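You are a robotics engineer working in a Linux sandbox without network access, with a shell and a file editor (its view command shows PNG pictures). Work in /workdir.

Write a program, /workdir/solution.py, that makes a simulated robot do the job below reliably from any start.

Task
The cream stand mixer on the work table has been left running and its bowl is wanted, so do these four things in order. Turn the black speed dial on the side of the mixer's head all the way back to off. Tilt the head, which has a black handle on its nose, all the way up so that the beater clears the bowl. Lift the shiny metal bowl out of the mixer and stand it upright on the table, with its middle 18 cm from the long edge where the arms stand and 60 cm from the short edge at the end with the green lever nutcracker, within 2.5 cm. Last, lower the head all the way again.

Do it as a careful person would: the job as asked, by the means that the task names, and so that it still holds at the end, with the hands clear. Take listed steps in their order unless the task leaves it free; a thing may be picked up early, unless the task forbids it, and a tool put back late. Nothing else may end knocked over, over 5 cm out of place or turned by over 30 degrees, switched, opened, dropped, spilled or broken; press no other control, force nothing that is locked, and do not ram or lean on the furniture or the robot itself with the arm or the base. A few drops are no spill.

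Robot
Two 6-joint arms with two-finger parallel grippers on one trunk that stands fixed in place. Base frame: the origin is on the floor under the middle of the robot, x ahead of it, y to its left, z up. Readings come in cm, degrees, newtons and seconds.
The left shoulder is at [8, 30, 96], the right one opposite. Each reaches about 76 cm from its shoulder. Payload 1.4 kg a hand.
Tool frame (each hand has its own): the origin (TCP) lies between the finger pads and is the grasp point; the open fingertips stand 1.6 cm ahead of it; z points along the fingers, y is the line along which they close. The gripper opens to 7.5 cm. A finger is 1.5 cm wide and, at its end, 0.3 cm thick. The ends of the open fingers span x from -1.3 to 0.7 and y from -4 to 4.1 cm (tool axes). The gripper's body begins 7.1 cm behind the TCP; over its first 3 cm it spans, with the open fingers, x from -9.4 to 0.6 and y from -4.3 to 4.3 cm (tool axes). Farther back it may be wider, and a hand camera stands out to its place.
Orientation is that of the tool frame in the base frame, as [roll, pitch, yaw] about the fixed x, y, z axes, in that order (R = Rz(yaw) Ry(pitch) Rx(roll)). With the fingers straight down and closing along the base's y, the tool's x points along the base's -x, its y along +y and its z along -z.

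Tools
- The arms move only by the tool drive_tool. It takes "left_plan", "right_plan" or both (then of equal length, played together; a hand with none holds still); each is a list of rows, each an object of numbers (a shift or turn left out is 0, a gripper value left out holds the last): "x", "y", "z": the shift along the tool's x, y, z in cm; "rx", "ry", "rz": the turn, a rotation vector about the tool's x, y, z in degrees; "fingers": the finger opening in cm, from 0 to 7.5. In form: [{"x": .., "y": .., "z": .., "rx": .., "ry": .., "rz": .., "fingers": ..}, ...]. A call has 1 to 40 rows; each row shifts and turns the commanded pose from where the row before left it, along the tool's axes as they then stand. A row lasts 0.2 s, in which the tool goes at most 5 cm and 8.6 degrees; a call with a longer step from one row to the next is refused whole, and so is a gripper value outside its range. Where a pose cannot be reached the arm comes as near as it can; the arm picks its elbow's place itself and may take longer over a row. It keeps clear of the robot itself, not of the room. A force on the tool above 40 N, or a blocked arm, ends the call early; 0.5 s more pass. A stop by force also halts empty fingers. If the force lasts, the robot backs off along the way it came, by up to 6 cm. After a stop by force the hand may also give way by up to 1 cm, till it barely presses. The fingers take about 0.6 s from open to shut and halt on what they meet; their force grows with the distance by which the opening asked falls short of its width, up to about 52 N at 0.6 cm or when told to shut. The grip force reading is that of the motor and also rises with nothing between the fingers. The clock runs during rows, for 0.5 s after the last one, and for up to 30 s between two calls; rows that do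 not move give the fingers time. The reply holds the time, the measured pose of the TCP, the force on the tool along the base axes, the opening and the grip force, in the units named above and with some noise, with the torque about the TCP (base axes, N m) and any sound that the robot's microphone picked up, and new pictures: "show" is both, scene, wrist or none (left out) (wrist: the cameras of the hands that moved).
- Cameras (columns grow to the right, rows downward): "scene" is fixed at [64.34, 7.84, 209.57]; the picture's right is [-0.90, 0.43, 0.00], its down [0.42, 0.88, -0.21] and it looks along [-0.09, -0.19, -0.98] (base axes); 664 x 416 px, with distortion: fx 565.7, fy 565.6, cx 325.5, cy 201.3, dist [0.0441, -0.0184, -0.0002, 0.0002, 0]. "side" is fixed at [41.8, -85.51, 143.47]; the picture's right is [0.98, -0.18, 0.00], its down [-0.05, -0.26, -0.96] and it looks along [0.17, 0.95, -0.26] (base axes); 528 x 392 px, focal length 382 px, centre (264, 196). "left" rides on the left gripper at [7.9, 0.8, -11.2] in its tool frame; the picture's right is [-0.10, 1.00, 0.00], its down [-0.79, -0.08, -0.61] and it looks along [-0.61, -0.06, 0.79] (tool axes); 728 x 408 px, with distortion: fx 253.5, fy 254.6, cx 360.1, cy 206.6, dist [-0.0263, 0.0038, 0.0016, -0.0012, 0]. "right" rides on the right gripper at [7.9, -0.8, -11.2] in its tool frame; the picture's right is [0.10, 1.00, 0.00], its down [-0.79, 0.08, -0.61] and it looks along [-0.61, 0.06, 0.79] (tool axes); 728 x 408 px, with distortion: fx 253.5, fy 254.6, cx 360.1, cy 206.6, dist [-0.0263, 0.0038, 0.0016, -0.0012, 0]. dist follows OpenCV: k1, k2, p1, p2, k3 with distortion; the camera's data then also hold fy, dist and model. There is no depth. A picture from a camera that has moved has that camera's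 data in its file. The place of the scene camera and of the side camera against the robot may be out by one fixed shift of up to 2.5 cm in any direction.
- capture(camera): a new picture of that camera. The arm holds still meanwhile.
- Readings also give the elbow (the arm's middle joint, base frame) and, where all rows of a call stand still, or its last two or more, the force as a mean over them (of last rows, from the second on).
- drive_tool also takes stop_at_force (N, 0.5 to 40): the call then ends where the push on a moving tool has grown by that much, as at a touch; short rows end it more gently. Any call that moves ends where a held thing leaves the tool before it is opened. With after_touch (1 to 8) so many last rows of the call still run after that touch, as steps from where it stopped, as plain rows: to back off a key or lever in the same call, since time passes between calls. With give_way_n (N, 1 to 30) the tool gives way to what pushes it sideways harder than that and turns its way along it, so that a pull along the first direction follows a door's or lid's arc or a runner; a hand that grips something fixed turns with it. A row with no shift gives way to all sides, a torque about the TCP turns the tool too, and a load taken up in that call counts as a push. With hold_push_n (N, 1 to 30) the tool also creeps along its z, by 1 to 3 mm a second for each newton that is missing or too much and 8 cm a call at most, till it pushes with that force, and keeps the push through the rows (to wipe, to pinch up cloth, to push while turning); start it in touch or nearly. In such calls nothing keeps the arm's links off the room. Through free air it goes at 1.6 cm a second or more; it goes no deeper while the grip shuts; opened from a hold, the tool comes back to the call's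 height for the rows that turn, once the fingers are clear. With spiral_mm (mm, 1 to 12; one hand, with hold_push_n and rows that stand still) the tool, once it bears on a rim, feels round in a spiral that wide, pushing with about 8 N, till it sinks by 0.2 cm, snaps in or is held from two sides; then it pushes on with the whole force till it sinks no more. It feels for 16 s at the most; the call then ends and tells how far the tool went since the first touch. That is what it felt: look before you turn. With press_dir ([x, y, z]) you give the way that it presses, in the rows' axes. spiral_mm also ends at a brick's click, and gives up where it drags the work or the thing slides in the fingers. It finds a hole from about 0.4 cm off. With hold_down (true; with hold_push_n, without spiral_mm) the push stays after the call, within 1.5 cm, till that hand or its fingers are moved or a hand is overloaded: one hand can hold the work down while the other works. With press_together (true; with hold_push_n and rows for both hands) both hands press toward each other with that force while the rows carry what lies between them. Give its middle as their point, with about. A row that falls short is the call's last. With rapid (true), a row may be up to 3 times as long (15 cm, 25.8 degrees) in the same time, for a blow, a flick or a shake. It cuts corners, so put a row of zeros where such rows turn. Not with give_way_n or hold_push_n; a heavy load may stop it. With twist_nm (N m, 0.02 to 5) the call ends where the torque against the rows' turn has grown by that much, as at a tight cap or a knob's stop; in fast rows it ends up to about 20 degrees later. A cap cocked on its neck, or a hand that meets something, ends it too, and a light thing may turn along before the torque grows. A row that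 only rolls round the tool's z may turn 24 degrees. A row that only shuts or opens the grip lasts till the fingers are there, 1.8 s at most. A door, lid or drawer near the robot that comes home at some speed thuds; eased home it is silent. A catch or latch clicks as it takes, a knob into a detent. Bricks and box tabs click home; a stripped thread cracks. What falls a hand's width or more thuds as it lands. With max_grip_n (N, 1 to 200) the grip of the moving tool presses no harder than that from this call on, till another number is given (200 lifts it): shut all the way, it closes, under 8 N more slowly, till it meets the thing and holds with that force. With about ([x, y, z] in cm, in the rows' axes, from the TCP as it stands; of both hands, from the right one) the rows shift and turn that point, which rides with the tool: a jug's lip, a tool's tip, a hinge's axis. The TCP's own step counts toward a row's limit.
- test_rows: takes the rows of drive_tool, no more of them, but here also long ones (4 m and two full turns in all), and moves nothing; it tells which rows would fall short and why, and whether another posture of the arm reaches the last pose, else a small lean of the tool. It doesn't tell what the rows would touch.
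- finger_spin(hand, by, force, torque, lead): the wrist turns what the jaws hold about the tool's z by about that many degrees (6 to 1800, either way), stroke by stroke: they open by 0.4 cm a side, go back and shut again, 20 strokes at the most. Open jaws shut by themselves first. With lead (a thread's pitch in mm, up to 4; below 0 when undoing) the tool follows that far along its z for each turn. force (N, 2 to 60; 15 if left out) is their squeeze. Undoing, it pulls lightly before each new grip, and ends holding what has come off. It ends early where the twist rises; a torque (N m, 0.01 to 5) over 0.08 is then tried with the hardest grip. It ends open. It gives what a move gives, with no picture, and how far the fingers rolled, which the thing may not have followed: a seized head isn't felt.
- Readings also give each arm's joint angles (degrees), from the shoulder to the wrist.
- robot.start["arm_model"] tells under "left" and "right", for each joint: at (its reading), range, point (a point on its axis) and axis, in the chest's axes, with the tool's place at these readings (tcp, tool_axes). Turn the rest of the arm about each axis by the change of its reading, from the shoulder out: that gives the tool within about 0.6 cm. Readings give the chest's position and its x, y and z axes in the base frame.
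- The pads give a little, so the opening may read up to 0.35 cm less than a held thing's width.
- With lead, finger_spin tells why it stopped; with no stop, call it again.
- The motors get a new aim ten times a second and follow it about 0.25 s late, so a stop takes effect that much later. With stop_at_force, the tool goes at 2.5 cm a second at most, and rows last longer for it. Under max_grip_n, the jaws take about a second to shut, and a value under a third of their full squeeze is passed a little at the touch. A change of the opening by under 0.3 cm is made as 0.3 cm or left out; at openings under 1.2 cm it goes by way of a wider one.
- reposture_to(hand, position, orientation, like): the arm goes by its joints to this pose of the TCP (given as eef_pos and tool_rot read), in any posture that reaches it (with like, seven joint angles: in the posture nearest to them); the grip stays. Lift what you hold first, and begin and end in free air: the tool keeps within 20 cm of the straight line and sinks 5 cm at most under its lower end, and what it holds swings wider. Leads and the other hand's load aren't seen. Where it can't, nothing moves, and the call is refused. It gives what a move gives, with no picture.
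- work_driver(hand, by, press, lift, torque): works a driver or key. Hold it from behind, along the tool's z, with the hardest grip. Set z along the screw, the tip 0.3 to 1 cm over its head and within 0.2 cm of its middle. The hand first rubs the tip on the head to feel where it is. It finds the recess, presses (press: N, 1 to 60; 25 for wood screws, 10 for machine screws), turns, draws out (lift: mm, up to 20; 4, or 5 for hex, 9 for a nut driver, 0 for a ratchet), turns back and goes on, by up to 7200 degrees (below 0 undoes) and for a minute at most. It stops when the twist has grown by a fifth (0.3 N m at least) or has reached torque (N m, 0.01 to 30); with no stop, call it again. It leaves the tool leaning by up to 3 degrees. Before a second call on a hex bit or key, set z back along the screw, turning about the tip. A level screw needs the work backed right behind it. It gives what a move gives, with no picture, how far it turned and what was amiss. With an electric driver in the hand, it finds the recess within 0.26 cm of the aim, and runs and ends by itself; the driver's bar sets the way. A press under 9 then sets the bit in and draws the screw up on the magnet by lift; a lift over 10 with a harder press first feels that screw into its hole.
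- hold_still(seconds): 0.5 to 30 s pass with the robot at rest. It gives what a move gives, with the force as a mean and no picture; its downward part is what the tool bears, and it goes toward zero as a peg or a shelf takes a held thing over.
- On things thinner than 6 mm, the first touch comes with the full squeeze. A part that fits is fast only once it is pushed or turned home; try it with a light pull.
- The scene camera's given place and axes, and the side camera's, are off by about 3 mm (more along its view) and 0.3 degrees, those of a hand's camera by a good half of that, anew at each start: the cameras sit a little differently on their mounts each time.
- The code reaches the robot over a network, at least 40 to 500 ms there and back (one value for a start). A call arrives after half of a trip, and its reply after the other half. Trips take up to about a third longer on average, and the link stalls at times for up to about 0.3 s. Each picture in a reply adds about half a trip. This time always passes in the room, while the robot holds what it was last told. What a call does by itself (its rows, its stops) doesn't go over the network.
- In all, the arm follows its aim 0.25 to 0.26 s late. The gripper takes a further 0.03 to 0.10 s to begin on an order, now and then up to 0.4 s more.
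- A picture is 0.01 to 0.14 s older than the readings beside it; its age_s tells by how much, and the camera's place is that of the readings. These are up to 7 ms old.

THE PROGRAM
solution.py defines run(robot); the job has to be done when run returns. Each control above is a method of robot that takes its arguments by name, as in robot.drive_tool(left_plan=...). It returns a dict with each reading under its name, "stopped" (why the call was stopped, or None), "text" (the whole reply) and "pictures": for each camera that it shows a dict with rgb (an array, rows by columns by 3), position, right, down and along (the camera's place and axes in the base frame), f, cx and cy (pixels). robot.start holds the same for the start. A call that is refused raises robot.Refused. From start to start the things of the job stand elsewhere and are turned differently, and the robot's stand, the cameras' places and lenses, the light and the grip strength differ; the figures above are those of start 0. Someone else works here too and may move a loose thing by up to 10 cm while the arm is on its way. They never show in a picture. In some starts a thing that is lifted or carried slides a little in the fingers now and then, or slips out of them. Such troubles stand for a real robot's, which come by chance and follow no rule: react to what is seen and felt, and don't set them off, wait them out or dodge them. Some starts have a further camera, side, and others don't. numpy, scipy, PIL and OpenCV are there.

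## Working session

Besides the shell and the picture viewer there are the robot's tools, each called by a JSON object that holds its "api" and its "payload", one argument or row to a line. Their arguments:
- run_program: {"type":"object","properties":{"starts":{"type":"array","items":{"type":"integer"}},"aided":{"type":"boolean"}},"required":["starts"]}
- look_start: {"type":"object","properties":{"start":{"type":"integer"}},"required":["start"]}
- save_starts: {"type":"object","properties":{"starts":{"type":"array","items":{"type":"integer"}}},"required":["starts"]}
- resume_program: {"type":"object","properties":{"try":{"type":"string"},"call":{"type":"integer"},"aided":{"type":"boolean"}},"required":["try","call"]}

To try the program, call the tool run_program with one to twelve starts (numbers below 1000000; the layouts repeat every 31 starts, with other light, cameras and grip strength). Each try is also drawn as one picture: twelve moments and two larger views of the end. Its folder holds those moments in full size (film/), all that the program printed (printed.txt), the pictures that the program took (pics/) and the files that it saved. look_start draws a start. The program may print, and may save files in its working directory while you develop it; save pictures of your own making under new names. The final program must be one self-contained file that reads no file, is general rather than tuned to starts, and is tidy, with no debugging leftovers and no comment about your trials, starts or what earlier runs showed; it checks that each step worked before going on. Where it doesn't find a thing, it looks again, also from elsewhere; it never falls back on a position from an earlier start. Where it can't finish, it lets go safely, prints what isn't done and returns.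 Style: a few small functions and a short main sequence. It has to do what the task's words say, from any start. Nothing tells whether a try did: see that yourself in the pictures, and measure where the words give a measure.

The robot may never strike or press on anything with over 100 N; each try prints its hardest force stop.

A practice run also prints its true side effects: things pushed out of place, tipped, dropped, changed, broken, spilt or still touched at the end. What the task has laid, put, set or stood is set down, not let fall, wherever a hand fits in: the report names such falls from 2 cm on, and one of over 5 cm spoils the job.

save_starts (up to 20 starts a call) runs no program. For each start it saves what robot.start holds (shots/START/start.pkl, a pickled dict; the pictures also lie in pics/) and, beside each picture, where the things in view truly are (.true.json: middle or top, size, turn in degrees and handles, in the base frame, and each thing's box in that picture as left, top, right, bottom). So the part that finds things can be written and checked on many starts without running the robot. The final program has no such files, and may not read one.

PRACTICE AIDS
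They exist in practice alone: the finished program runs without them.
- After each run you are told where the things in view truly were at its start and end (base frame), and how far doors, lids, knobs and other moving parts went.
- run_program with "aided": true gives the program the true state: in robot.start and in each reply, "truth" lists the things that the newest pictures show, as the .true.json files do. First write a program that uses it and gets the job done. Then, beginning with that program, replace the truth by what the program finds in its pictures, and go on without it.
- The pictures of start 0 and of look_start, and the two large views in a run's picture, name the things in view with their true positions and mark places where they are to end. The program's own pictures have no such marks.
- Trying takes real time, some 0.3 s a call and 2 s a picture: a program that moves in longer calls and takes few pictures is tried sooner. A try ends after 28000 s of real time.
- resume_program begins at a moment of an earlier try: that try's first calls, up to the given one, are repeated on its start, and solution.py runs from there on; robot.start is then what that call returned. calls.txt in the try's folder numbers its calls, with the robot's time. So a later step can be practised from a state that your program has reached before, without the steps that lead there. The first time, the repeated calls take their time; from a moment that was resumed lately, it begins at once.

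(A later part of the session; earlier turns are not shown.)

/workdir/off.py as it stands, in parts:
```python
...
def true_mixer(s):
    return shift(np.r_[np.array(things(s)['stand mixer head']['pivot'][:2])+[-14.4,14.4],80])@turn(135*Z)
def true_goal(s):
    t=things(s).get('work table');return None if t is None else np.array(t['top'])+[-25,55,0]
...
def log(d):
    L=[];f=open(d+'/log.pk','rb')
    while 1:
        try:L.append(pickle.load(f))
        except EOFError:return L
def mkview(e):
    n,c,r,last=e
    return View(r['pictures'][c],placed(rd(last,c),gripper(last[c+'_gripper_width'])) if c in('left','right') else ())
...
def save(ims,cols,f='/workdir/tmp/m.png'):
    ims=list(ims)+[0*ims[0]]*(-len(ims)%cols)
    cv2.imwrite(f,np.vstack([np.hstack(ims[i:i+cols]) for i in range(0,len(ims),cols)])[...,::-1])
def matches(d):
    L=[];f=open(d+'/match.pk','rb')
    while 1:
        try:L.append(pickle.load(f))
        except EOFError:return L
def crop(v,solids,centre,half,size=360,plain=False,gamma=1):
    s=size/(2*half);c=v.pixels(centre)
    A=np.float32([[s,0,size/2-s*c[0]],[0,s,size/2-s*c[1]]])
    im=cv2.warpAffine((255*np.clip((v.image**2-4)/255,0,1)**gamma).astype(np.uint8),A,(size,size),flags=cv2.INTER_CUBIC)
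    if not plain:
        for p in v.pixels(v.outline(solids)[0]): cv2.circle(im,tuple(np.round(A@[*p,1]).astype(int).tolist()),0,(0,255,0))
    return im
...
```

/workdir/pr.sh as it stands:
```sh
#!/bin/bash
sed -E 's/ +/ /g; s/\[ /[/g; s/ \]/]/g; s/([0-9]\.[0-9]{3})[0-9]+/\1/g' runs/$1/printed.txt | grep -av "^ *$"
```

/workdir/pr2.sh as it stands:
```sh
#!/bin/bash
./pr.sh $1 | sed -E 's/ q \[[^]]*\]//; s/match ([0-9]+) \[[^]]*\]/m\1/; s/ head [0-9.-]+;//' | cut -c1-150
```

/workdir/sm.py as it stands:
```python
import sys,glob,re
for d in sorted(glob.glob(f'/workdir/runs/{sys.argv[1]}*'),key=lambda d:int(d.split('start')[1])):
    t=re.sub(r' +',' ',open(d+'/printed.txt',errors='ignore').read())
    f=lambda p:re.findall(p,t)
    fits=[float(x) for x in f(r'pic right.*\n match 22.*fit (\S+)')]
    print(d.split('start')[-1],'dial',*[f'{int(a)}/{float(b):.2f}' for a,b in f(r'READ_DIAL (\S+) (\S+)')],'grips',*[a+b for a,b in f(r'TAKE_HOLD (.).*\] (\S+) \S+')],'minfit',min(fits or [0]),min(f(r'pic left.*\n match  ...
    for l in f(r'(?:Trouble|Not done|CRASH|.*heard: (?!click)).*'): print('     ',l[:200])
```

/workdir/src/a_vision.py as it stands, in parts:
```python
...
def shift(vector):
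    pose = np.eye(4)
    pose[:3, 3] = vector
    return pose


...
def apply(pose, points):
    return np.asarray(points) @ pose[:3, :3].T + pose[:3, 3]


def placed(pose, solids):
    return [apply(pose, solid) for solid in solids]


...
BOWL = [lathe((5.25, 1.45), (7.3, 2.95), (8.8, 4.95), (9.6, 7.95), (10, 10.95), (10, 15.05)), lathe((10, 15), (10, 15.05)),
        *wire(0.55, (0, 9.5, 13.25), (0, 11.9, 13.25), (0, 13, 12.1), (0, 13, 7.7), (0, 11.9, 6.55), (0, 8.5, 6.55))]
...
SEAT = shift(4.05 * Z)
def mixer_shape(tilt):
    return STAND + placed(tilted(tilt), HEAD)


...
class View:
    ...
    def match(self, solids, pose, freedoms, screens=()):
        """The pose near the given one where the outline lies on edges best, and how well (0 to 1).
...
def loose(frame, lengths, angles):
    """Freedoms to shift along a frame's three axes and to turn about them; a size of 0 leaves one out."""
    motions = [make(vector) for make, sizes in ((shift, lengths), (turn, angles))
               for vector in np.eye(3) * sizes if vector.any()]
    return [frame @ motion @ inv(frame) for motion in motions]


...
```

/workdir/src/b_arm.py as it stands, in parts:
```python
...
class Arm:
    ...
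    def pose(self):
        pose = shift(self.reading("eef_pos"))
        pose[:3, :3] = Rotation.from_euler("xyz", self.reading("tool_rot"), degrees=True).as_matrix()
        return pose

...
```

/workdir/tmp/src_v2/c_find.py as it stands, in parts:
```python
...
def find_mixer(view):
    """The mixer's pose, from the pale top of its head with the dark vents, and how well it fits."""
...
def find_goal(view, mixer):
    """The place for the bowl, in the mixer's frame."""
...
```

```bash
cd /workdir && python3 sm.py 026
```

```text
25 dial 57/0.83 1/0.76 grips r3.17 r1.69 r0.77 r1.75 minfit 0.233 0.07 miss 22.5 0.8 0.2 0.4 0.4 top 50.0 t 253 | head -0.0; bowl [ 14.5 -16.3 -0. ] yaw -15.0 tilt 0 ERR 1.6 0.4
28 dial 59/0.86 -1/0.81 grips r3.15 r1.65 r0.8 r1.7 minfit 0.254 0.04 miss 24.0 1.4 0.2 0.1 0.1 top 50.0 t 203 | head -0.0; bowl [ 14.8 -17.5 -0. ] yaw -14.0 tilt 0 ERR 1.6 1.3
29 dial 57/0.84 1/0.83 grips r3.15 r1.56 r0.8 r1.67 minfit 0.233 0.043 miss 22.2 0.6 0.5 0.4 0.4 top 50.0 t 200 | head -0.0; bowl [ 14.7 -15.9 -0. ] yaw -14.0 tilt 0 ERR 2.0 0.3
30 dial 55/0.87 0/0.80 grips r3.17 r1.59 r0.77 r1.59 minfit 0.244 0.054 miss 22.5 0.9 0.1 0.3 0.3 top 50.0 t 198 | head -0.0; bowl [ 13.9 -16.6 -0. ] yaw -15.0 tilt 0 ERR 67.2 68.9
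31 dial 56/0.87 0/0.85 grips r3.17 r1.65 r0.81 r1.72 minfit 0.182 0.075 miss 24.0 0.1 0.9 0.7 top 50.0 t 236 | head -0.0; bowl [ 15.3 -17.2 -0.1] yaw -17.0 tilt 0 ERR 1.2 0.6
32 dial 58/0.86 1/0.82 grips r3.17 r1.66 r0.78 r1.7 minfit 0.245 0.044 miss 24.5 1.2 0.1 0.2 0.2 top 49.9 t 226 | head -0.0; bowl [ 15.8 -18.5 -0.1] yaw -17.0 tilt 0 ERR 1.1 0.9
34 dial 56/0.91 4/0.76 grips r3.16 r1.7 r0.78 r1.76 minfit 0.243 0.066 miss 34.5 0.7 0.4 0.3 0.3 top 50.0 t 236 | head -0.0; bowl [ 23.3 -25.5 -0. ] yaw -15.0 tilt 0 ERR 0.9 1.0
35 dial 54/0.84 0/0.77 grips r3.17 r1.72 r0.79 r1.74 minfit 0.251 0.07 miss 34.9 1.4 0.1 0.1 0.1 top 50.0 t 247 | head -0.0; bowl [ 22.9 -25.5 -0. ] yaw -14.0 tilt 0 ERR 0.9 0.9
37 dial 57/0.89 0/0.79 grips r3.17 r1.73 r0.78 r1.73 minfit 0.234 0.084 miss 34.1 1.7 0.1 0.8 0.8 top 50.0 t 211 | head -0.0; bowl [ 22.7 -24.9 -0. ] yaw -13.0 tilt 0 ERR 1.0 0.8
38 dial 57/0.83 -1/0.79 grips r3.17 r1.69 r0.78 r0.78 r0.78 r1.77 minfit 0.205 0.04 miss 23.6 21.9 21.8 21.5 21.4 0.9 0.2 0.3 0.3 top 50.0 t 287 | head -0.0; bowl [ 15.2 -17.3 -0. ] yaw -13.0 tilt 0 ERR 1.3 0.6
      Trouble: the bowl slid in the fingers
      Trouble: the bowl slid in the fingers
40 dial 57/0.87 1/0.85 grips r3.14 r1.65 r0.79 r1.65 minfit 0.235 0.057 miss 24.0 0.5 0.4 0.4 top 50.0 t 193 | head -0.0; bowl [ 15.3 -17.2 -0. ] yaw -16.0 tilt 0 ERR 66.3 68.0
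41 dial 56/0.86 5/0.77 grips r3.17 r1.7 r0.78 r1.7 minfit 0.238 0.07 miss 33.1 0.3 0.3 0.3 top 50.0 t 209 | head -0.0; bowl [ 22.5 -24.3 -0. ] yaw -15.0 tilt 0 ERR 1.3 0.5
```

```bash
cd /workdir && for s in 25 28 29 30 31 32 34 35 37 38 40 41; do echo $s $(./pr.sh 026_start$s | grep -aE "FIND_GOAL|goal \[" | sed -E 's/.*(goal \[[^]]*\]).*/\1/' | tr '\n' ' '); done; cat off.py; ./pr2.sh 026_start40 | head -20
```

```text
25 goal [14.92 -16.19 0.] FIND_GOAL [14.42 -15.85 -0.]
28 goal [15.98 -17.25 0.] FIND_GOAL [15.61 -16.91 0.]
29 goal [14.85 -16.12 0.] FIND_GOAL [14.64 -15.29 0.]
30 FIND_GOAL [14.35 -15.92 0.]
31 goal [15.41 -16.69 0.] FIND_GOAL [14.87 -16.28 -0.]
32 goal [16.55 -17.82 0.] FIND_GOAL [16.19 -17.73 0.]
34 FIND_GOAL [22.93 -24.58 0.] goal [23.19 -24.47 0.]
35 goal [23.41 -24.68 0.] FIND_GOAL [23.06 -24.99 0.]
37 goal [22.91 -24.18 0.] FIND_GOAL [22.65 -24.28 0.]
38 goal [15.63 -16.9 0.] FIND_GOAL [15.27 -16.69 0.]
40 FIND_GOAL [15.95 -16.57 -0.]
41 FIND_GOAL [22.24 -23.21 0.] goal [22.84 -23.97 0.]
import pickle,json,time,glob,sys
exec(''.join(open(f).read() for f in sorted(glob.glob('/workdir/src/[a-z]_*.py'))))
np.set_printoptions(precision=2,suppress=True,linewidth=170)
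def things(s):
    return {t['name']:t for f in glob.glob(f'/workdir/shots/{s%31}/pics/*.true.json') for t in json.load(open(f))['things']}
def true_mixer(s):
    return shift(np.r_[np.array(things(s)['stand mixer head']['pivot'][:2])+[-14.4,14.4],80])@turn(135*Z)
def true_goal(s):
    t=things(s).get('work table');return None if t is None else np.array(t['top'])+[-25,55,0]
def rd(r,h):
    p=shift(r[h+'_eef_pos']);p[:3,:3]=Rotation.from_euler('xyz',r[h+'_tool_rot'],degrees=True).as_matrix();return p
def log(d):
    L=[];f=open(d+'/log.pk','rb')
    while 1:
        try:L.append(pickle.load(f))
        except EOFError:return L
def mkview(e):
    n,c,r,last=e
    return View(r['pictures'][c],placed(rd(last,c),gripper(last[c+'_gripper_width'])) if c in('left','right') else ())
def draw(v,solids,screens=(),s=1):
    im=np.clip(v.image**2-4,0,255).astype(np.uint8);im=cv2.resize(im,None,fx=s,fy=s,interpolation=cv2.INTER_CUBIC)
    for p in v.pixels(v.outline(solids,screens)[0]): im[int((p[1]+.5)*s),int((p[0]+.5)*s)]=(0,255,0)
    return im
def save(ims,cols,f='/workdir/tmp/m.png'):
    ims=list(ims)+[0*ims[0]]*(-len(ims)%cols)
    cv2.imwrite(f,np.vstack([np.hstack(ims[i:i+cols]) for i in range(0,len(ims),cols)])[...,::-1])
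def matches(d):
    L=[];f=open(d+'/match.pk','rb')
    while 1:
        try:L.append(pickle.load(f))
        except EOFError:return L
def crop(v,solids,centre,half,size=360,plain=False,gamma=1):
    s=size/(2*half);c=v.pixels(centre)
    A=np.float32([[s,0,size/2-s*c[0]],[0,s,size/2-s*c[1]]])
    im=cv2.warpAffine((255*np.clip((v.image**2-4)/255,0,1)**gamma).astype(np.uint8),A,(size,size),flags=cv2.INTER_CUBIC)
    if not plain:
        for p in v.pixels(v.outline(solids)[0]): cv2.circle(im,tuple(np.round(A@[*p,1]).astype(int).tolist()),0,(0,255,0))
    return im
def true_bowl(truth):
    t=[t for t in truth if t['name']=='mixer bowl'][0];d=np.array(t['handles'][0])-t['centre']
    th=np.degrees(np.arctan2(d[2],norm(d[:2]))-np.arctan2(2.35,11.25));th=np.sign(th)*t['tilt']
    return shift(t['centre'])@turn((np.degrees(np.arctan2(d[1],d[0]))-90)*Z)@turn(th*X)@shift([0,-1.77,-7.55])
def states(d):
    L={};f=open(d+'/state.pk','rb')
    while 1:
        try:s=pickle.load(f);L[s[0]]=s
        except EOFError:return L
start dial 60.0
 [1] l 2 at [30.9 43.9 112.1] err [-0.1 -0.1 0.1] [0 0 0] F [-2 -3 -6] w 7.5 
 [2] r 4 at [35.9 -37.9 97.] err [-0.1 0.1 -0.] [0 1 0] F [5 0 1] w 7.5 
 [3] pic scene dial 60.0
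 m22 d [-0.3 -0.1 1.2] [0. 0. 0.3] fit 0.324
 [4] l 10 at [30.9 43.9 112.1] err [-0.1 -0.1 0.1] [0 0 0] F [-2 -2 -3] w 0.0 
 [5] l 10 at [30.9 43.9 112.1] err [-0.1 -0.1 0.1] [0 0 0] F [-1 -1 -4] w 0.0 
 [6] pic left dial 60.0
 m22 d [-0.3 0.4 -3.7] [1. 4.6 0.7] fit 0.24
 m22 d [-0.2 0.5 -3.7] [1.2 4.6 0.9] fit 0.239
 m22 d [-0.2 0.4 -3.7] [1.2 4.5 0.4] fit 0.24
FIND_GOAL [15.95 -16.57 -0.]
Done: find the mixer and the bowl's place
 [7] pic scene dial 60.0
 m15 d [-0. -0. 0.] [0. 0. -0.] fit 0.374
 m15 d [0. 0. 0.] [0. 0. -0.1] fit 0.378
 [8] r 23 at [60.2 -31.1 109.8] err [-0.2 -0.1 0.1] [0 0 -1] F [-7 2 0] w 7.5 
 [9] pic right dial 60.0
 m22 d [0.1 0.8 0.2] [-0.1 -2.4 0.1] fit 0.241
 [10] r 26 at [62.6 -26.3 111.] err [-0.2 0. 0.8] [0 0 0] F [-2 0 1] w 7.5 
```

View /workdir/runs/026_start40/film.png

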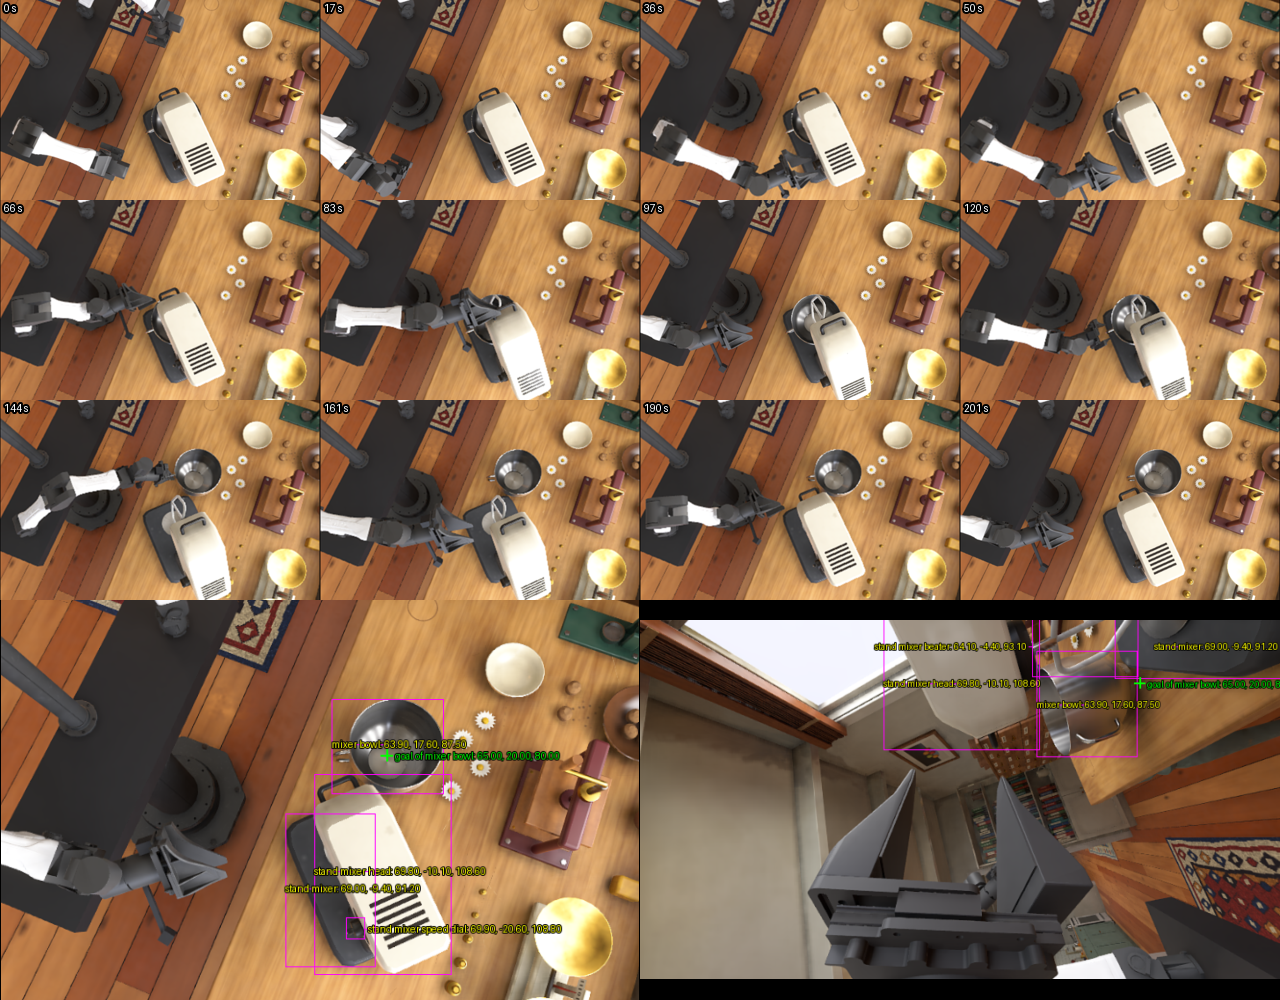

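```bash
cd /workdir && cat > t30.py <<'E'
from off import *
from multiprocessing import Pool
G={0:(65,10),2:(65,20),4:(65,20),5:(65,30),6:(65,15),8:(70,20),**{k:(65,20) for k in (1,3,7,9,11,12,14,15,16,19,24,25,28,29,30)},**{k:(65,25) for k in (17,22,23)},**{k:(65,15) for k in (10,18,20,21,26)}}
def goal_of(s):
    g=true_goal(s)
    return g if g is not None else (np.r_[G[s%31],80] if s%31 in G else None)
def one(d):
    s=int(d.split('start')[1]);g=goal_of(s)
    if g is None: return
    L=log(d);e=[e for e in L if e[1]=='left' and e[0]>0][0];v=mkview(e)
    ms=[m for m in matches(d) if m[0]==e[0]]
    M=true_mixer(s);out=[]
    for m in ms:
        try: out.append(np.r_[(apply(M,find_goal(v,m[5]))-g)[:2],m[6]])
        except Failure: pass
    cam=(M@inv(ms[0][5])@v.pose)[:3,3]
    return d[-11:],np.array(out),cam-v.pose[:3,3],v.pose[:3,3],M[1,3]
if __name__=='__main__':
    R=[r for r in Pool(2).map(one,sorted(glob.glob('runs/01[456]_*')+glob.glob('runs/026_*'))) if r]
    for d,o,c,p,y in R: print(d,o[:,0].round(1),o[:,1].round(1),o[:,2].max().round(2),'cam',c.round(1),p.round(),round(y))
    b=np.array([o[o[:,2].argmax(),:2] for _,o,*_ in R]);print(b.mean(0),b.std(0))
    b=np.array([o[:,:2].mean(0) for _,o,*_ in R]);print(b.mean(0),b.std(0))
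E
python3 t30.py
```

```text
multiprocessing.pool.RemoteTraceback: 
"""
Traceback (most recent call last):
  File "/workdir/t30.py", line 16, in one
    cam=(M@inv(ms[0][5])@v.pose)[:3,3]
               ~~^^^
IndexError: list index out of range
"""

The above exception was the direct cause of the following exception:

Traceback (most recent call last):
  File "/workdir/t30.py", line 19, in <module>
    R=[r for r in Pool(2).map(one,sorted(glob.glob('runs/01[456]_*')+glob.glob('runs/026_*'))) if r]
                  ~~~~~~~~~~~^^^^^^^^^^^^^^^^^^^^^^^^^^^^^^^^^^^^^^^^^^^^^^^^^^^^^^^^^^^^^^^^^
IndexError: list index out of range
```

```bash
cd /workdir && sed -i "s/    M=true_mixer(s);out=\[\]/    if not ms: return\n    M=true_mixer(s);out=[]/" t30.py && python3 t30.py
```

```text
016_start11 [-0.2 -0.3 -0.2] [-0.6 -0.4 -0.6] 0.29 cam [-0.5  0.1 -0.8] [ 19.  46. 118.] -4
016_start22 [0.1 0.2 0.1] [-0.3 -0.3 -0.5] 0.29 cam [-0.1 -0.3 -0.6] [ 19.  46. 118.] -11
016_start23 [0.4 0.5 0.5] [-0.3 -0.1  0.1] 0.26 cam [-1.5  0.9 -0.2] [ 19.  46. 118.] -10
016_start24 [-0.4 -0.4 -0.3] [-0.4 -0.4 -0.4] 0.29 cam [-0.3 -0.3 -0.6] [ 19.  46. 118.] -13
016_start25 [ 0.  -0.3 -0.3] [-0.6 -0.6 -0.8] 0.28 cam [-0.8  0.5 -0.9] [ 19.  46. 118.] -2
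016_start26 [0.2 0.2 0.2] [-0.5 -0.5 -0.5] 0.27 cam [-0.7 -0.5 -0.5] [ 19.  46. 118.] -11
/016_start4 [-0.3 -0.3 -0.3] [-0.8 -0.6 -0.8] 0.29 cam [-0.7  0.7 -0.6] [ 19.  46. 118.] -14
/016_start5 [-0.1  0.   0.1] [-0.4 -0.4 -0.4] 0.27 cam [-0.1 -0.2 -0.4] [ 19.  46. 118.] 8
026_start25 [ 0.1  0.1 -0.2] [-0.6 -0.4 -0.6] 0.28 cam [-0.6  0.5 -0.9] [ 19.  46. 118.] -2
026_start28 [-0.1  0.   0. ] [-0.5 -0.5 -0.5] 0.24 cam [-1.  -0.  -0.6] [ 19.  46. 118.] -3
026_start29 [-0.4 -0.3 -0.4] [-0.7 -0.7 -0.7] 0.29 cam [-0.5  0.2 -0.9] [ 19.  46. 118.] -2
026_start30 [0.2 0.2 0.2] [-0.5 -0.7 -0.5] 0.26 cam [-0.9  0.4 -0.7] [ 19.  46. 118.] -2
026_start31 [ 0.1 -0.4 -0.1] [-0.7 -0.5 -0.3] 0.27 cam [-0.6 -0.3 -0.8] [ 19.  46. 118.] -13
026_start32 [0.2 0.3 0.4] [-0.3 -0.5 -0.3] 0.26 cam [-0.2 -0.4 -0.7] [ 19.  46. 118.] -4
026_start34 [0.2 0.3 0.2] [-0.1 -0.1 -0.3] 0.31 cam [-0.6 -0.4 -0.4] [ 19.  46. 118.] -14
026_start35 [0.5 0.2 0.4] [-0.  -0.2 -0. ] 0.29 cam [-0.4  0.2 -0.2] [ 19.  46. 118.] -14
026_start37 [0.3 0.2 0.3] [-0.1 -0.1 -0.1] 0.29 cam [-1.1  0.8 -0.2] [ 19.  46. 118.] -18
026_start38 [ 0.2  0.1 -0. ] [-0.4 -0.4 -0.4] 0.27 cam [ 0.1 -0.4 -0.7] [ 19.  46. 118.] -3
026_start40 [-0.1 -0.3 -0.5] [-1.3 -1.5 -1.5] 0.24 cam [-1.8  1.6 -2.2] [ 19.  46. 118.] -4
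026_start41 [-0.1 -0.2 -0.1] [-0.9 -0.9 -0.9] 0.3 cam [-0.7  0.7 -0.9] [ 19.  46. 118.] -18
[ 0.   -0.52] [0.28 0.32]
[ 0.01 -0.5 ] [0.25 0.3 ]
```

```bash
cd /workdir && cat > t31.py <<'E'
from t30 import *
def one(d):
    s=int(d.split('start')[1]);g=goal_of(s)
    if g is None: return
    L=log(d);e=[e for e in L if e[1]=='left' and e[0]>0][0];v=mkview(e)
    if norm(v.pose[:3,3]-[19,46,118])>5: return
    m0=[m for m in matches(d)][0][5] if glob.glob(d+'/match.pk') else find_mixer(mkview([e for e in L if e[1]=='scene' and e[0]>0][0]))[0]
    M=true_mixer(s);out=[]
    guess=shift((80-m0[2,3])*Z)@m0
    for k in range(3):
        seen,fit=v.match(mixer_shape(0)+placed(SEAT,BOWL),guess,loose(shift(v.pose[:3,3]),(1.5,1.5,0.1),3))
        try: out.append(np.r_[(apply(M,find_goal(v,seen))-g)[:2],fit])
        except Failure: pass
    cam=(M@inv(seen)@v.pose)[:3,3]
    return d[-11:],np.array(out),cam-v.pose[:3,3],v.pose[:3,3],M[1,3]
if __name__=='__main__':
    R=[r for r in Pool(2).map(one,sorted(glob.glob('runs/01[456]_*')+glob.glob('runs/026_*'))) if r]
    for d,o,c,p,y in R: print(d,o[:,0].round(1),o[:,1].round(1),o[:,2].round(2),'cam',c.round(1),round(y))
    b=np.array([o[o[:,2].argmax(),:2] for _,o,*_ in R]);print(b.mean(0),b.std(0))
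E
OMP_NUM_THREADS=1 OPENBLAS_NUM_THREADS=1 python3 t31.py
```

```text
014_start18 [0.1 0.1 0.1] [-0.1 -0.1 -0.1] [0.26 0.26 0.27] cam [-0.9 -0.2 -0. ] -15
014_start21 [0.4 0.4 0.4] [0.2 0.2 0.2] [0.29 0.29 0.29] cam [-0.9 -0.6  0. ] -22
/014_start3 [0.3 0.4 0.4] [0.5 0.3 0.5] [0.27 0.26 0.27] cam [-0.4 -0.3 -0. ] -14
/014_start8 [0.5 0.5 0.5] [0.1 0.1 0.1] [0.28 0.28 0.28] cam [-0.3 -0.3  0. ] -18
015_start11 [-0.5 -0.  -0.1] [0.2 0.2 0.2] [0.25 0.26 0.26] cam [-0.6  0.  -0.1] -4
015_start12 [0.4 0.5 0.5] [0.6 0.4 0.4] [0.26 0.27 0.26] cam [-0.7 -0.8  0. ] -19
015_start14 [0.1 0.1 0.1] [0.2 0.2 0.2] [0.27 0.27 0.26] cam [-0.6 -0.3 -0. ] -6
015_start15 [0.2 0.2 0.2] [-0.1 -0.3 -0.1] [0.3  0.29 0.3 ] cam [-1.1  1.  -0. ] -7
015_start16 [0.3 0.2 0.2] [0.3 0.3 0.3] [0.25 0.25 0.25] cam [-1.1  0.3 -0.1] -3
015_start17 [0.2 0.1 0.3] [ 0.1 -0.1  0.1] [0.25 0.26 0.25] cam [-1.3  0.6 -0. ] -9
015_start19 [0.4 0.4 0.1] [0.4 0.4 0.2] [0.3  0.3  0.31] cam [-0.8  0.1 -0. ] -18
015_start20 [-0.   0.   0.1] [0.2 0.2 0.4] [0.25 0.25 0.25] cam [-0.7  0.5 -0.1] -10
/015_start4 [-0.3 -0.3 -0.4] [-0.  -0.2 -0. ] [0.28 0.29 0.29] cam [-0.8  0.5 -0. ] -14
/015_start6 [0.3 0.3 0.3] [ 0.1 -0.1  0.1] [0.28 0.28 0.28] cam [-0.8  1.2 -0.1] -18
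/015_start7 [0.2 0.1 0.2] [0.2 0.2 0.2] [0.27 0.27 0.27] cam [-0.1 -0.  -0.1] -3
/015_start9 [0.4 0.1 0.2] [0.1 0.1 0.1] [0.27 0.27 0.27] cam [-0.7  0.8 -0.1] -4
016_start11 [-0.5 -0.4 -0.4] [0.2 0.4 0.2] [0.27 0.27 0.27] cam [-0.8 -0.1 -0.1] -4
016_start22 [0.2 0.2 0.4] [0.7 0.9 0.7] [0.28 0.28 0.28] cam [ 0.  -0.1 -0.1] -11
016_start23 [0.5 0.4 0.4] [0.1 0.1 0.1] [0.26 0.26 0.26] cam [-1.5  0.9 -0. ] -10
016_start24 [-0.1 -0.1 -0.1] [0.2 0.2 0.2] [0.28 0.27 0.28] cam [-0.3 -0.2 -0.1] -13
016_start25 [-0.3 -0.1 -0.3] [0.4 0.4 0.2] [0.27 0.27 0.26] cam [-0.9  0.3 -0.1] -2
016_start26 [0.2 0.2 0.2] [0.3 0.3 0.3] [0.26 0.26 0.26] cam [-0.6 -0.2 -0. ] -11
/016_start4 [-0.3 -0.3 -0. ] [-0.  -0.2 -0. ] [0.28 0.28 0.28] cam [-0.6  0.7 -0.1] -14
/016_start5 [-0.1  0.1 -0.2] [ 0.2  0.2 -0. ] [0.26 0.26 0.26] cam [-0.2 -0.2 -0. ] 8
026_start25 [-0.  -0.  -0.1] [0.4 0.4 0.4] [0.26 0.27 0.26] cam [-0.7  0.5 -0.1] -2
026_start28 [-0.   0.1  0.1] [0.5 0.3 0.3] [0.23 0.23 0.23] cam [-0.7  0.2 -0.1] -3
026_start29 [-0.2 -0.5 -0.1] [0.3 0.3 0.1] [0.26 0.27 0.26] cam [-0.3  0.4 -0.2] -2
026_start30 [ 0.2 -0.   0.2] [0.3 0.1 0.3] [0.26 0.26 0.26] cam [-0.8  0.4 -0.1] -2
026_start31 [-0.1 -0.  -0.1] [0.3 0.3 0.3] [0.25 0.25 0.26] cam [-0.7 -0.2 -0.1] -13
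026_start32 [0.2 0.3 0.3] [0.5 0.7 0.5] [0.24 0.24 0.24] cam [ 0.1 -0.1 -0.1] -4
026_start34 [0.3 0.3 0.2] [0.3 0.3 0.3] [0.3 0.3 0.3] cam [-0.6 -0.4 -0.1] -14
026_start35 [0.4 0.2 0.4] [-0.   0.2 -0. ] [0.28 0.29 0.29] cam [-0.5  0.1 -0.1] -14
026_start37 [0.3 0.3 0.3] [0.1 0.1 0.3] [0.29 0.29 0.29] cam [-1.   0.9 -0. ] -18
026_start38 [ 0.1 -0.1 -0. ] [0.4 0.4 0.4] [0.25 0.25 0.25] cam [-0.2 -0.5 -0.1] -3
026_start40 [0.2 0.3 0.2] [0.1 0.1 0.1] [0.23 0.23 0.23] cam [-1.3  0.4 -0.1] -4
026_start41 [0.1 0.1 0.2] [0.1 0.1 0.1] [0.29 0.28 0.28] cam [-0.6  0.8 -0.1] -18
[0.11 0.21] [0.25 0.2 ]
```

```bash
cd /workdir && sed -i 's/(1.5,1.5,0.1)/(1.5,1.5,0.15)/' t31.py && OMP_NUM_THREADS=1 OPENBLAS_NUM_THREADS=1 python3 t31.py | tail -3; ./pr2.sh 026_start38 | sed -n '/Done: tilt/,/Done: stand/p' | grep -av "^ m" | cut -c1-125
```

```text
026_start40 [0.2 0.2 0.3] [0.1 0.1 0.1] [0.23 0.23 0.23] cam [-1.   0.6 -0. ] -4
026_start41 [-0.1  0.2  0.2] [-0.  -0.1  0.1] [0.29 0.28 0.29] cam [-0.7  0.8 -0.2] -18
[0.12 0.11] [0.24 0.16]
Done: tilt the head up
 [57] r 96 at [45. -18.4 111.8] err [0.2 -0. -0.2] [0 1 0] F [6 2 3] w 5.46 
 [58] pic scene head 50.0
 [59] pic left head 50.0
WATCH_BOWL [0. 0. 4.] 0.0 miss 23.6
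 [60] r 104 at [48.9 -18.1 98.3] err [-0.5 0.1 -0.1] [0 1 0] F [-6 2 -2] w 5.46 
 [61] pic left head 50.0
WATCH_BOWL [0. 0. 4.] 0.0 miss 23.6
 [62] r 110 at [48.9 -18.1 98.3] err [-0.5 0.1 -0.1] [0 1 0] F [-4 1 -1] w 5.46 
 [63] r 111 at [48.9 -18.1 98.3] err [-0.5 0.1 -0.1] [0 1 0] F [-4 0 -1] w 5.46 
 [64] pic right head 50.0
 [65] r 114 at [53.3 -14. 96.] err [-0.2 -0.1 0.1] [0 0 0] F [-5 -2 -1] w 5.46 
 [66] pic right head 50.0
 [67] r 117 at [55.1 -11.8 94.7] err [-0.3 -0.3 -0.] [0 0 0] F [-6 -2 1] w 5.46 
 [68] pic right head 50.0
 [69] r 120 at [56.2 -10.5 93.8] err [-0.4 -0.3 -0.1] [0 1 0] F [-9 -3 0] w 5.46 
 [70] r 120 at [56.4 -10.4 93.9] err [-0.5 -0.4 -0.3] [-1 1 0] F [-4 -2 2] w 5.46 
 [71] r 122 at [56.5 -10.4 94.] err [-0.5 -0.4 -1.5] [-1 3 0] F [-3 -1 -2] w 5.46 
 [72] r 123 at [56.6 -10.4 94.1] err [-0.5 -0.4 -1.5] [-1 2 0] F [-1 0 0] w 0.78 
TAKE_HOLD right [0.02 -0.07 -0.] [-0. 0. 0.] 0.78 60.0
 [73] r 125 at [56.1 -10.6 96.2] err [-1.8 -0.8 -8.2] [-4 15 -2] F [9 3 -7] w 0.78 
 [74] r 127 at [56.2 -5.6 95.8] err [-2.3 -1.3 -8.] [-6 14 -1] F [-8 -4 -5] w 0.78 
 [75] r 128 at [58. -0.3 101.9] err [-0.3 -1. -2.4] [-3 4 -1] F [-6 -5 -2] w 0.94 
 [76] r 131 at [56.3 -10.5 97.] err [0.4 1.5 3.1] [2 -6 3] F [3 3 2] w 0.94 
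 [77] r 132 at [56.2 -10.5 97.] err [0.4 1.6 3.] [2 -6 3] F [3 3 2] w 0.94 
 [78] r 132 at [56.2 -10.5 97.] err [0.4 1.6 3.] [2 -6 3] F [3 3 2] w 0.94 
 [79] pic left bowl [1.6 -1. 4.2] yaw 4.0 tilt 3
DRAW_UPRIGHT [-1. 0.2 4.] 0 bowl [1.6 -1. 4.2] yaw 4.0 tilt 3
Trouble: the bowl slid in the fingers
 [80] r 134 at [56.1 -10.3 97.] err [-0.1 0.2 0.1] [0 0 0] F [1 -1 2] w 0.94 
 [81] r 135 at [56.2 -10.4 97.] err [-0.1 0.2 0.1] [0 0 0] F [0 0 -1] w 5.54 
 [82] r 136 at [49.8 -17.6 98.] err [0.2 0.2 -0.1] [0 0 0] F [6 1 -2] w 5.54 
 [83] r 138 at [42.8 -11.2 102.8] err [-0.1 0.1 -0.6] [0 0 0] F [0 -1 -3] w 5.54 
 [84] r 140 at [44.8 -17.7 111.8] err [0.1 0.2 -0.1] [0 0 0] F [3 2 2] w 5.54 
 [85] r 141 at [44.8 -17.7 111.8] err [0.1 0.2 -0.1] [0 0 0] F [2 1 2] w 5.54 
 [86] pic scene bowl [1.9 -1.3 4.] yaw 5.0 tilt 0
 [87] pic left bowl [1.9 -1.3 4.] yaw 5.0 tilt 0
WATCH_BOWL [1.3 -1.1 4.] -8.4 miss 21.9
 [88] r 150 at [46.9 -13.5 98.3] err [-0.3 0. -0.1] [0 0 0] F [-5 0 0] w 5.54 
 [89] pic left bowl [1.9 -1.3 4.] yaw 5.0 tilt 0
WATCH_BOWL [1.3 -1.3 4.] -9.0 miss 21.8
 [90] r 154 at [46.9 -13.4 98.2] err [-0.2 -0.2 -0.1] [0 0 0] F [-6 -3 0] w 5.54 
 [91] r 155 at [46.9 -13.4 98.2] err [-0.2 -0.2 -0.1] [0 0 0] F [-2 -2 0] w 5.54 
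 [92] pic right bowl [1.9 -1.3 4.] yaw 5.0 tilt 0
 [93] r 158 at [51.4 -10.6 95.4] err [-0.4 -0.2 -0.2] [0 0 0] F [-6 -2 0] w 5.54 
 [94] pic right bowl [1.9 -1.3 4.] yaw 5.0 tilt 0
 [95] r 161 at [53.6 -9.1 94.3] err [-0.3 -0.3 -0.1] [0 0 0] F [-5 -2 1] w 5.54 
 [96] pic right bowl [1.9 -1.3 4.] yaw 5.0 tilt 0
 [97] r 164 at [55. -7.8 93.6] err [-0.3 -0.3 -0.] [0 0 0] F [-7 -4 0] w 5.54 
 [98] r 165 at [55.1 -7.7 93.7] err [-0.3 -0.3 -0.2] [-1 0 0] F [-7 -3 -1] w 5.54 
 [99] r 167 at [55. -7.6 93.7] err [-0.4 -0.2 -0.2] [-1 0 0] F [-5 -2 0] w 0.78 
TAKE_HOLD right [0.2 0.16 0.02] [-0. 1. -0.] 0.78 59.9
 [100] r 169 at [54.8 -7.9 95.8] err [-2. -0.8 -9.1] [-6 15 -1] F [3 2 -7] w 0.76 
 [101] r 171 at [56.9 -3. 101.7] err [-0.5 -0.6 -1.9] [-2 3 0] F [-4 -3 0] w 0.94 
 [102] r 173 at [55.1 -9.6 97.1] err [0.3 1.8 3.5] [3 -7 4] F [1 3 3] w 0.94 
 [103] r 174 at [55. -9.6 97.] err [0.4 1.9 3.4] [3 -7 4] F [1 2 2] w 0.94 
 [104] r 175 at [55. -9.7 97.] err [0.4 1.9 3.4] [3 -7 4] F [1 4 2] w 0.94 
 [105] pic left bowl [2.5 -0.7 4.2] yaw 0.0 tilt 5
DRAW_UPRIGHT [-1. 0.2 4.] -7 bowl [2.5 -0.7 4.2] yaw 0.0 tilt 5
Trouble: the bowl slid in the fingers
 [106] r 176 at [54.9 -9.5 97.1] err [-0.2 0.2 0.1] [0 0 1] F [0 0 -1] w 0.94 
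 [107] r 178 at [54.8 -9.5 97.] err [-0.2 0.2 -0.] [0 0 1] F [-2 1 0] w 5.54 
 [108] r 179 at [47.9 -16.2 97.7] err [0.2 0.2 -0.4] [0 1 0] F [5 0 -2] w 5.54 
 [109] r 181 at [41. -10.1 102.5] err [-0. -0.1 -0.7] [0 0 0] F [-1 0 -4] w 5.54 
 [110] r 183 at [44.5 -18.4 111.9] err [-0.2 -0. 0.3] [0 0 0] F [0 2 2] w 5.54 
 [111] r 184 at [44.5 -18.4 111.9] err [-0.2 -0. 0.3] [0 0 0] F [0 0 2] w 5.54 
 [112] pic scene bowl [3.2 -0.8 4.] yaw 5.0 tilt 0
 [113] pic left bowl [3.2 -0.8 4.] yaw 5.0 tilt 0
WATCH_BOWL [2.4 -0.9 4.1] -0.6 miss 21.5
 [114] r 196 at [47.5 -15.7 97.9] err [-0.5 -0.1 -0.3] [0 1 0] F [-6 0 -1] w 5.54 
 [115] pic left bowl [3.2 -0.8 4.] yaw 5.0 tilt 0
WATCH_BOWL [2.6 -0.9 4.1] 2.1 miss 21.4
 [116] r 199 at [48.3 -16.2 98.2] err [-0.3 0. 0.] [0 0 0] F [-7 2 -1] w 5.54 
 [117] r 200 at [48.3 -16.2 98.2] err [-0.3 0. 0.1] [0 0 0] F [-4 0 0] w 5.54 
 [118] pic right bowl [3.2 -0.8 4.] yaw 5.0 tilt 0
 [119] r 204 at [52.2 -11.9 95.8] err [-0.5 -0.2 -0.1] [0 0 0] F [-5 -2 0] w 5.54 
 [120] pic right bowl [3.2 -0.8 4.] yaw 5.0 tilt 0
 [121] r 207 at [54. -10.1 94.6] err [-0.3 -0.4 0.] [0 0 0] F [-5 -2 0] w 5.54 
 [122] pic right bowl [3.2 -0.8 4.] yaw 5.0 tilt 0
 [123] r 210 at [55.2 -8.6 94.] err [-0.3 -0.2 0.2] [0 0 0] F [-1 -1 3] w 5.54 
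 [124] r 211 at [55.2 -8.6 93.8] err [-0.4 -0.2 0.1] [0 0 0] F [-3 -2 0] w 0.78 
TAKE_HOLD right [0.17 0.06 -0.16] [-0. 0. -0.] 0.78 59.9
 [125] r 214 at [54.9 -8.8 95.9] err [-1.8 -0.9 -8.2] [-5 14 -2] F [0 1 -7] w 0.78 
 [126] r 215 at [55.4 -4.2 95.7] err [-2.3 -1.3 -7.8] [-6 13 -1] F [-7 -3 -6] w 0.78 
 [127] r 216 at [55.4 0. 95.7] err [-2.1 -1.4 -7.9] [-7 13 -1] F [-2 -1 -6] w 0.78 
 [128] r 218 at [55.4 4.2 95.8] err [-2. -1.5 -8.3] [-8 12 0] F [-8 -3 -6] w 0.78 
 [129] r 219 at [55.5 8.4 96.1] err [-1.8 -1.6 -8.4] [-9 12 0] F [0 -2 -6] w 0.78 
 [130] r 220 at [55.3 9.9 93.5] err [-2.2 -1.8 -9.5] [-11 14 0] F [-3 -3 -4] w 0.78 
 [131] r 222 at [55.5 11.4 91.7] err [-2.1 -1.9 -9.4] [-11 13 0] F [-2 -3 -3] w 0.78 
 [132] r 223 at [55.8 14.8 92.] err [-1.9 -1.8 -8.8] [-11 11 1] F [-1 -2 -5] w 0.78 
 [133] r 224 at [56.1 14.8 92.1] err [-2.1 -1.5 -9.1] [-11 11 1] F [-3 -3 -5] w 0.78 
 [134] r 227 at [55.9 14.9 90.7] err [-0.2 0.1 1.3] [1 -1 0] F [-8 -6 2] w 0.78 
SET_DOWN asked [15.1 -17.5 0.] felt [15.3 -17.7 1.1]
 [135] pic left bowl [16. -17.8 0.2] yaw -13.0 tilt 3
WATCH_BOWL [16. -18.1 0.] -8.6 miss 0.9
 [136] r 233 at [56. 13.6 91.8] err [-1.9 -1.2 -11.1] [-12 13 1] F [0 1 -8] w 0.78 
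 [137] r 236 at [56.1 13.9 90.7] err [-0.1 0.1 1.3] [1 -1 0] F [-10 -9 2] w 0.78 
SET_DOWN asked [15.1 -17.5 0.] felt [15.3 -17.7 1.1]
 [138] pic left bowl [15.2 -17.3 0.2] yaw -13.0 tilt 3
WATCH_BOWL [15. -17.6 -0.] -8.9 miss 0.2
 [139] r 239 at [56. 14. 90.8] err [-0. 0.1 0.1] [0 0 0] F [-1 0 0] w 0.78 
 [140] r 241 at [56. 14. 90.8] err [-0.1 0.1 0.] [0 0 0] F [-2 -2 1] w 5.43 
 [141] r 242 at [48.1 9. 93.7] err [-0. -0.1 -0.7] [-1 0 0] F [5 5 -1] w 5.43 
 [142] r 244 at [41.6 13.6 98.2] err [-0.1 -0.2 -1.] [-1 0 0] F [2 1 -3] w 5.43 
 [143] r 246 at [44.7 -19. 111.5] err [-0. 0.1 -0.1] [0 1 0] F [3 1 0] w 5.43 
 [144] pic left bowl [15.2 -17.3 -0.] yaw -13.0 tilt 0
WATCH_BOWL [15.3 -17.3 -0.] -14.1 miss 0.3
Done: stand the bowl on the table
```

```bash
cd /workdir && for s in 25 28 29 30 31 32 34 35 37 38 40 41; do echo $s $(./pr.sh 026_start$s | grep -aB1 WATCH_TILT | grep -av "^--" | sed -E 's/.*fit /f/; s/WATCH_TILT //' | tr '\n' ' '); done;  for s in 25 28 29 30 31 32 34 35 37 38 40 41; do echo $s $(./pr.sh 026_start$s | grep -a "match 8 " | sed -E 's/.*fit //' | tr '\n' ' ')  $(./pr.sh 026_start$s | grep -a "match 7 " | sed -E 's/.*fit //' | tr '\n' ' '); done
```

```text
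25 f0.347 0.0 f0.137 50.0 f0.205 50.0 f0.215 50.0 f0.273 0.0 f0.331 0.0
28 f0.287 0.0 f0.185 50.0 f0.189 50.0 f0.193 50.0 f0.264 1.6 f0.241 0.0 f0.298 0.0
29 f0.38 0.0 f0.204 50.0 f0.19 50.0 f0.19 50.0 f0.287 0.0 f0.339 0.0
30 f0.351 0.0 f0.175 50.0 f0.199 50.0 f0.205 50.0 f0.279 0.0 f0.319 0.0
31 f0.39 0.0 f0.201 50.0 f0.235 50.0 f0.235 50.0 f0.335 0.0 f0.368 0.0
32 f0.347 0.0 f0.182 50.0 f0.195 50.0 f0.174 50.0 f0.257 0.0 f0.32 0.0
34 f0.441 0.0 f0.232 50.0 f0.25 50.0 f0.242 50.0 f0.369 0.0 f0.41 0.0
35 f0.442 0.0 f0.206 50.0 f0.239 50.0 f0.233 50.0 f0.369 0.0 f0.415 0.0
37 f0.416 0.0 f0.232 50.0 f0.254 50.0 f0.249 50.0 f0.346 0.0 f0.394 0.0
38 f0.354 0.0 f0.16 50.0 f0.175 50.0 f0.163 50.0 f0.294 0.0 f0.333 0.0
40 f0.367 0.0 f0.22 50.0 f0.24 50.0 f0.242 50.0 f0.323 0.0 f0.35 0.0
41 f0.422 0.1 f0.203 50.0 f0.232 50.0 f0.235 50.0 f0.333 0.0 f0.379 0.0
25 0.053 0.216 0.07 0.214 0.224 0.22 0.221 0.231
28 0.045 0.195 0.04 0.2 0.161 0.169 0.2 0.212
29 0.044 0.196 0.043 0.2 0.2 0.207 0.238 0.237
30 0.058 0.21 0.054 0.211 0.191 0.204 0.211 0.211
31 0.072 0.195 0.075 0.192 0.118 0.222 0.166 0.17
32 0.052 0.191 0.044 0.179 0.176 0.168 0.194 0.2
34 0.066 0.221 0.066 0.226 0.166 0.154 0.214 0.217
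35 0.067 0.202 0.07 0.204 0.19 0.19 0.236 0.234
37 0.084 0.212 0.084 0.213 0.103 0.169 0.119 0.167 0.134 0.138
38 0.044 0.213 0.044 0.205 0.16 0.212 0.045 0.215 0.16 0.241 0.04 0.249 0.174 0.17 0.173 0.18
40 0.051 0.151 0.057 0.156 0.174 0.193 0.199
41 0.073 0.224 0.07 0.229 0.142 0.157 0.158
```

```bash
cd /workdir && cat t27.py; ./pr2.sh 026_start37 | grep -aE -B1 -A1 "^ m7" | cut -c1-120 | tail -22
```

```text
from off import *
d='runs/'+sys.argv[1];lg={e[0]:e for e in log(d)};ims=[]
for n in map(int,sys.argv[2:]):
    m=max([m for m in matches(d) if m[0]==n],key=lambda m:m[6]);ims.append(draw(mkview(lg[n]),placed(m[5],m[1])))
save(ims,2)
 m7 d [0.5 -0.5 0.] [-0.1 -0.1 -4.1] fit 0.213
WATCH_BOWL [0. 0. 4.] 0.0 miss 34.1
--
 [88] pic left bowl [23.6 -26. 0.4] yaw -14.0 tilt 4
 m7 d [1.1 1.1 -0.1] [0.1 0.1 2.9] fit 0.103
 [89] pic left bowl [23.6 -26. 0.4] yaw -14.0 tilt 4
 m7 d [-0.2 1.7 -0.] [1.1 3. 3.5] fit 0.169
WATCH_BOWL [23.9 -26.1 0.] -11.4 miss 1.7
--
 [92] pic left bowl [22.5 -24.9 0.4] yaw -14.0 tilt 4
 m7 d [1.5 -0.5 -0.] [-0. -0. -0.8] fit 0.119
 [93] pic left bowl [22.5 -24.9 0.4] yaw -14.0 tilt 4
 m7 d [-0.1 -0. 0.] [0.8 2.8 3.9] fit 0.167
WATCH_BOWL [22.7 -24.9 0.] -11.1 miss 0.1
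--
 [99] pic left bowl [22.7 -24.9 -0.] yaw -13.0 tilt 0
 m7 d [-0.8 0.2 0.1] [-0.1 -0. -1.3] fit 0.134
WATCH_BOWL [23.4 -24.5 0.] -12.3 miss 0.8
--
 [129] pic left bowl [22.7 -24.9 -0.] yaw -13.0 tilt 0
 m7 d [0. -0. -0.] [0. 0. 0.4] fit 0.138
WATCH_BOWL [23.1 -24.5 -0.] -12.0 miss 0.8
```

```bash
cd /workdir && cat > t32.py <<'E'
from off import *
ims=[]
for s in (37,41,31,29):
    d=f'runs/026_start{s}';lg={e[0]:e for e in log(d)}
    m=[m for m in matches(d) if len(m[1])==8 or len(m[1])==7][-1];v=mkview(lg[m[0]])
    W=[m for m in matches(d) if len(m[1])==22][1][5]
    for pl in (1,0): ims.append(crop(v,placed(m[5],BOWL)+placed(W,mixer_shape(0)),apply(m[5],8*Z),80,400,pl))
save(ims,4)
E
python3 t32.py
```

```text
(no output)
```

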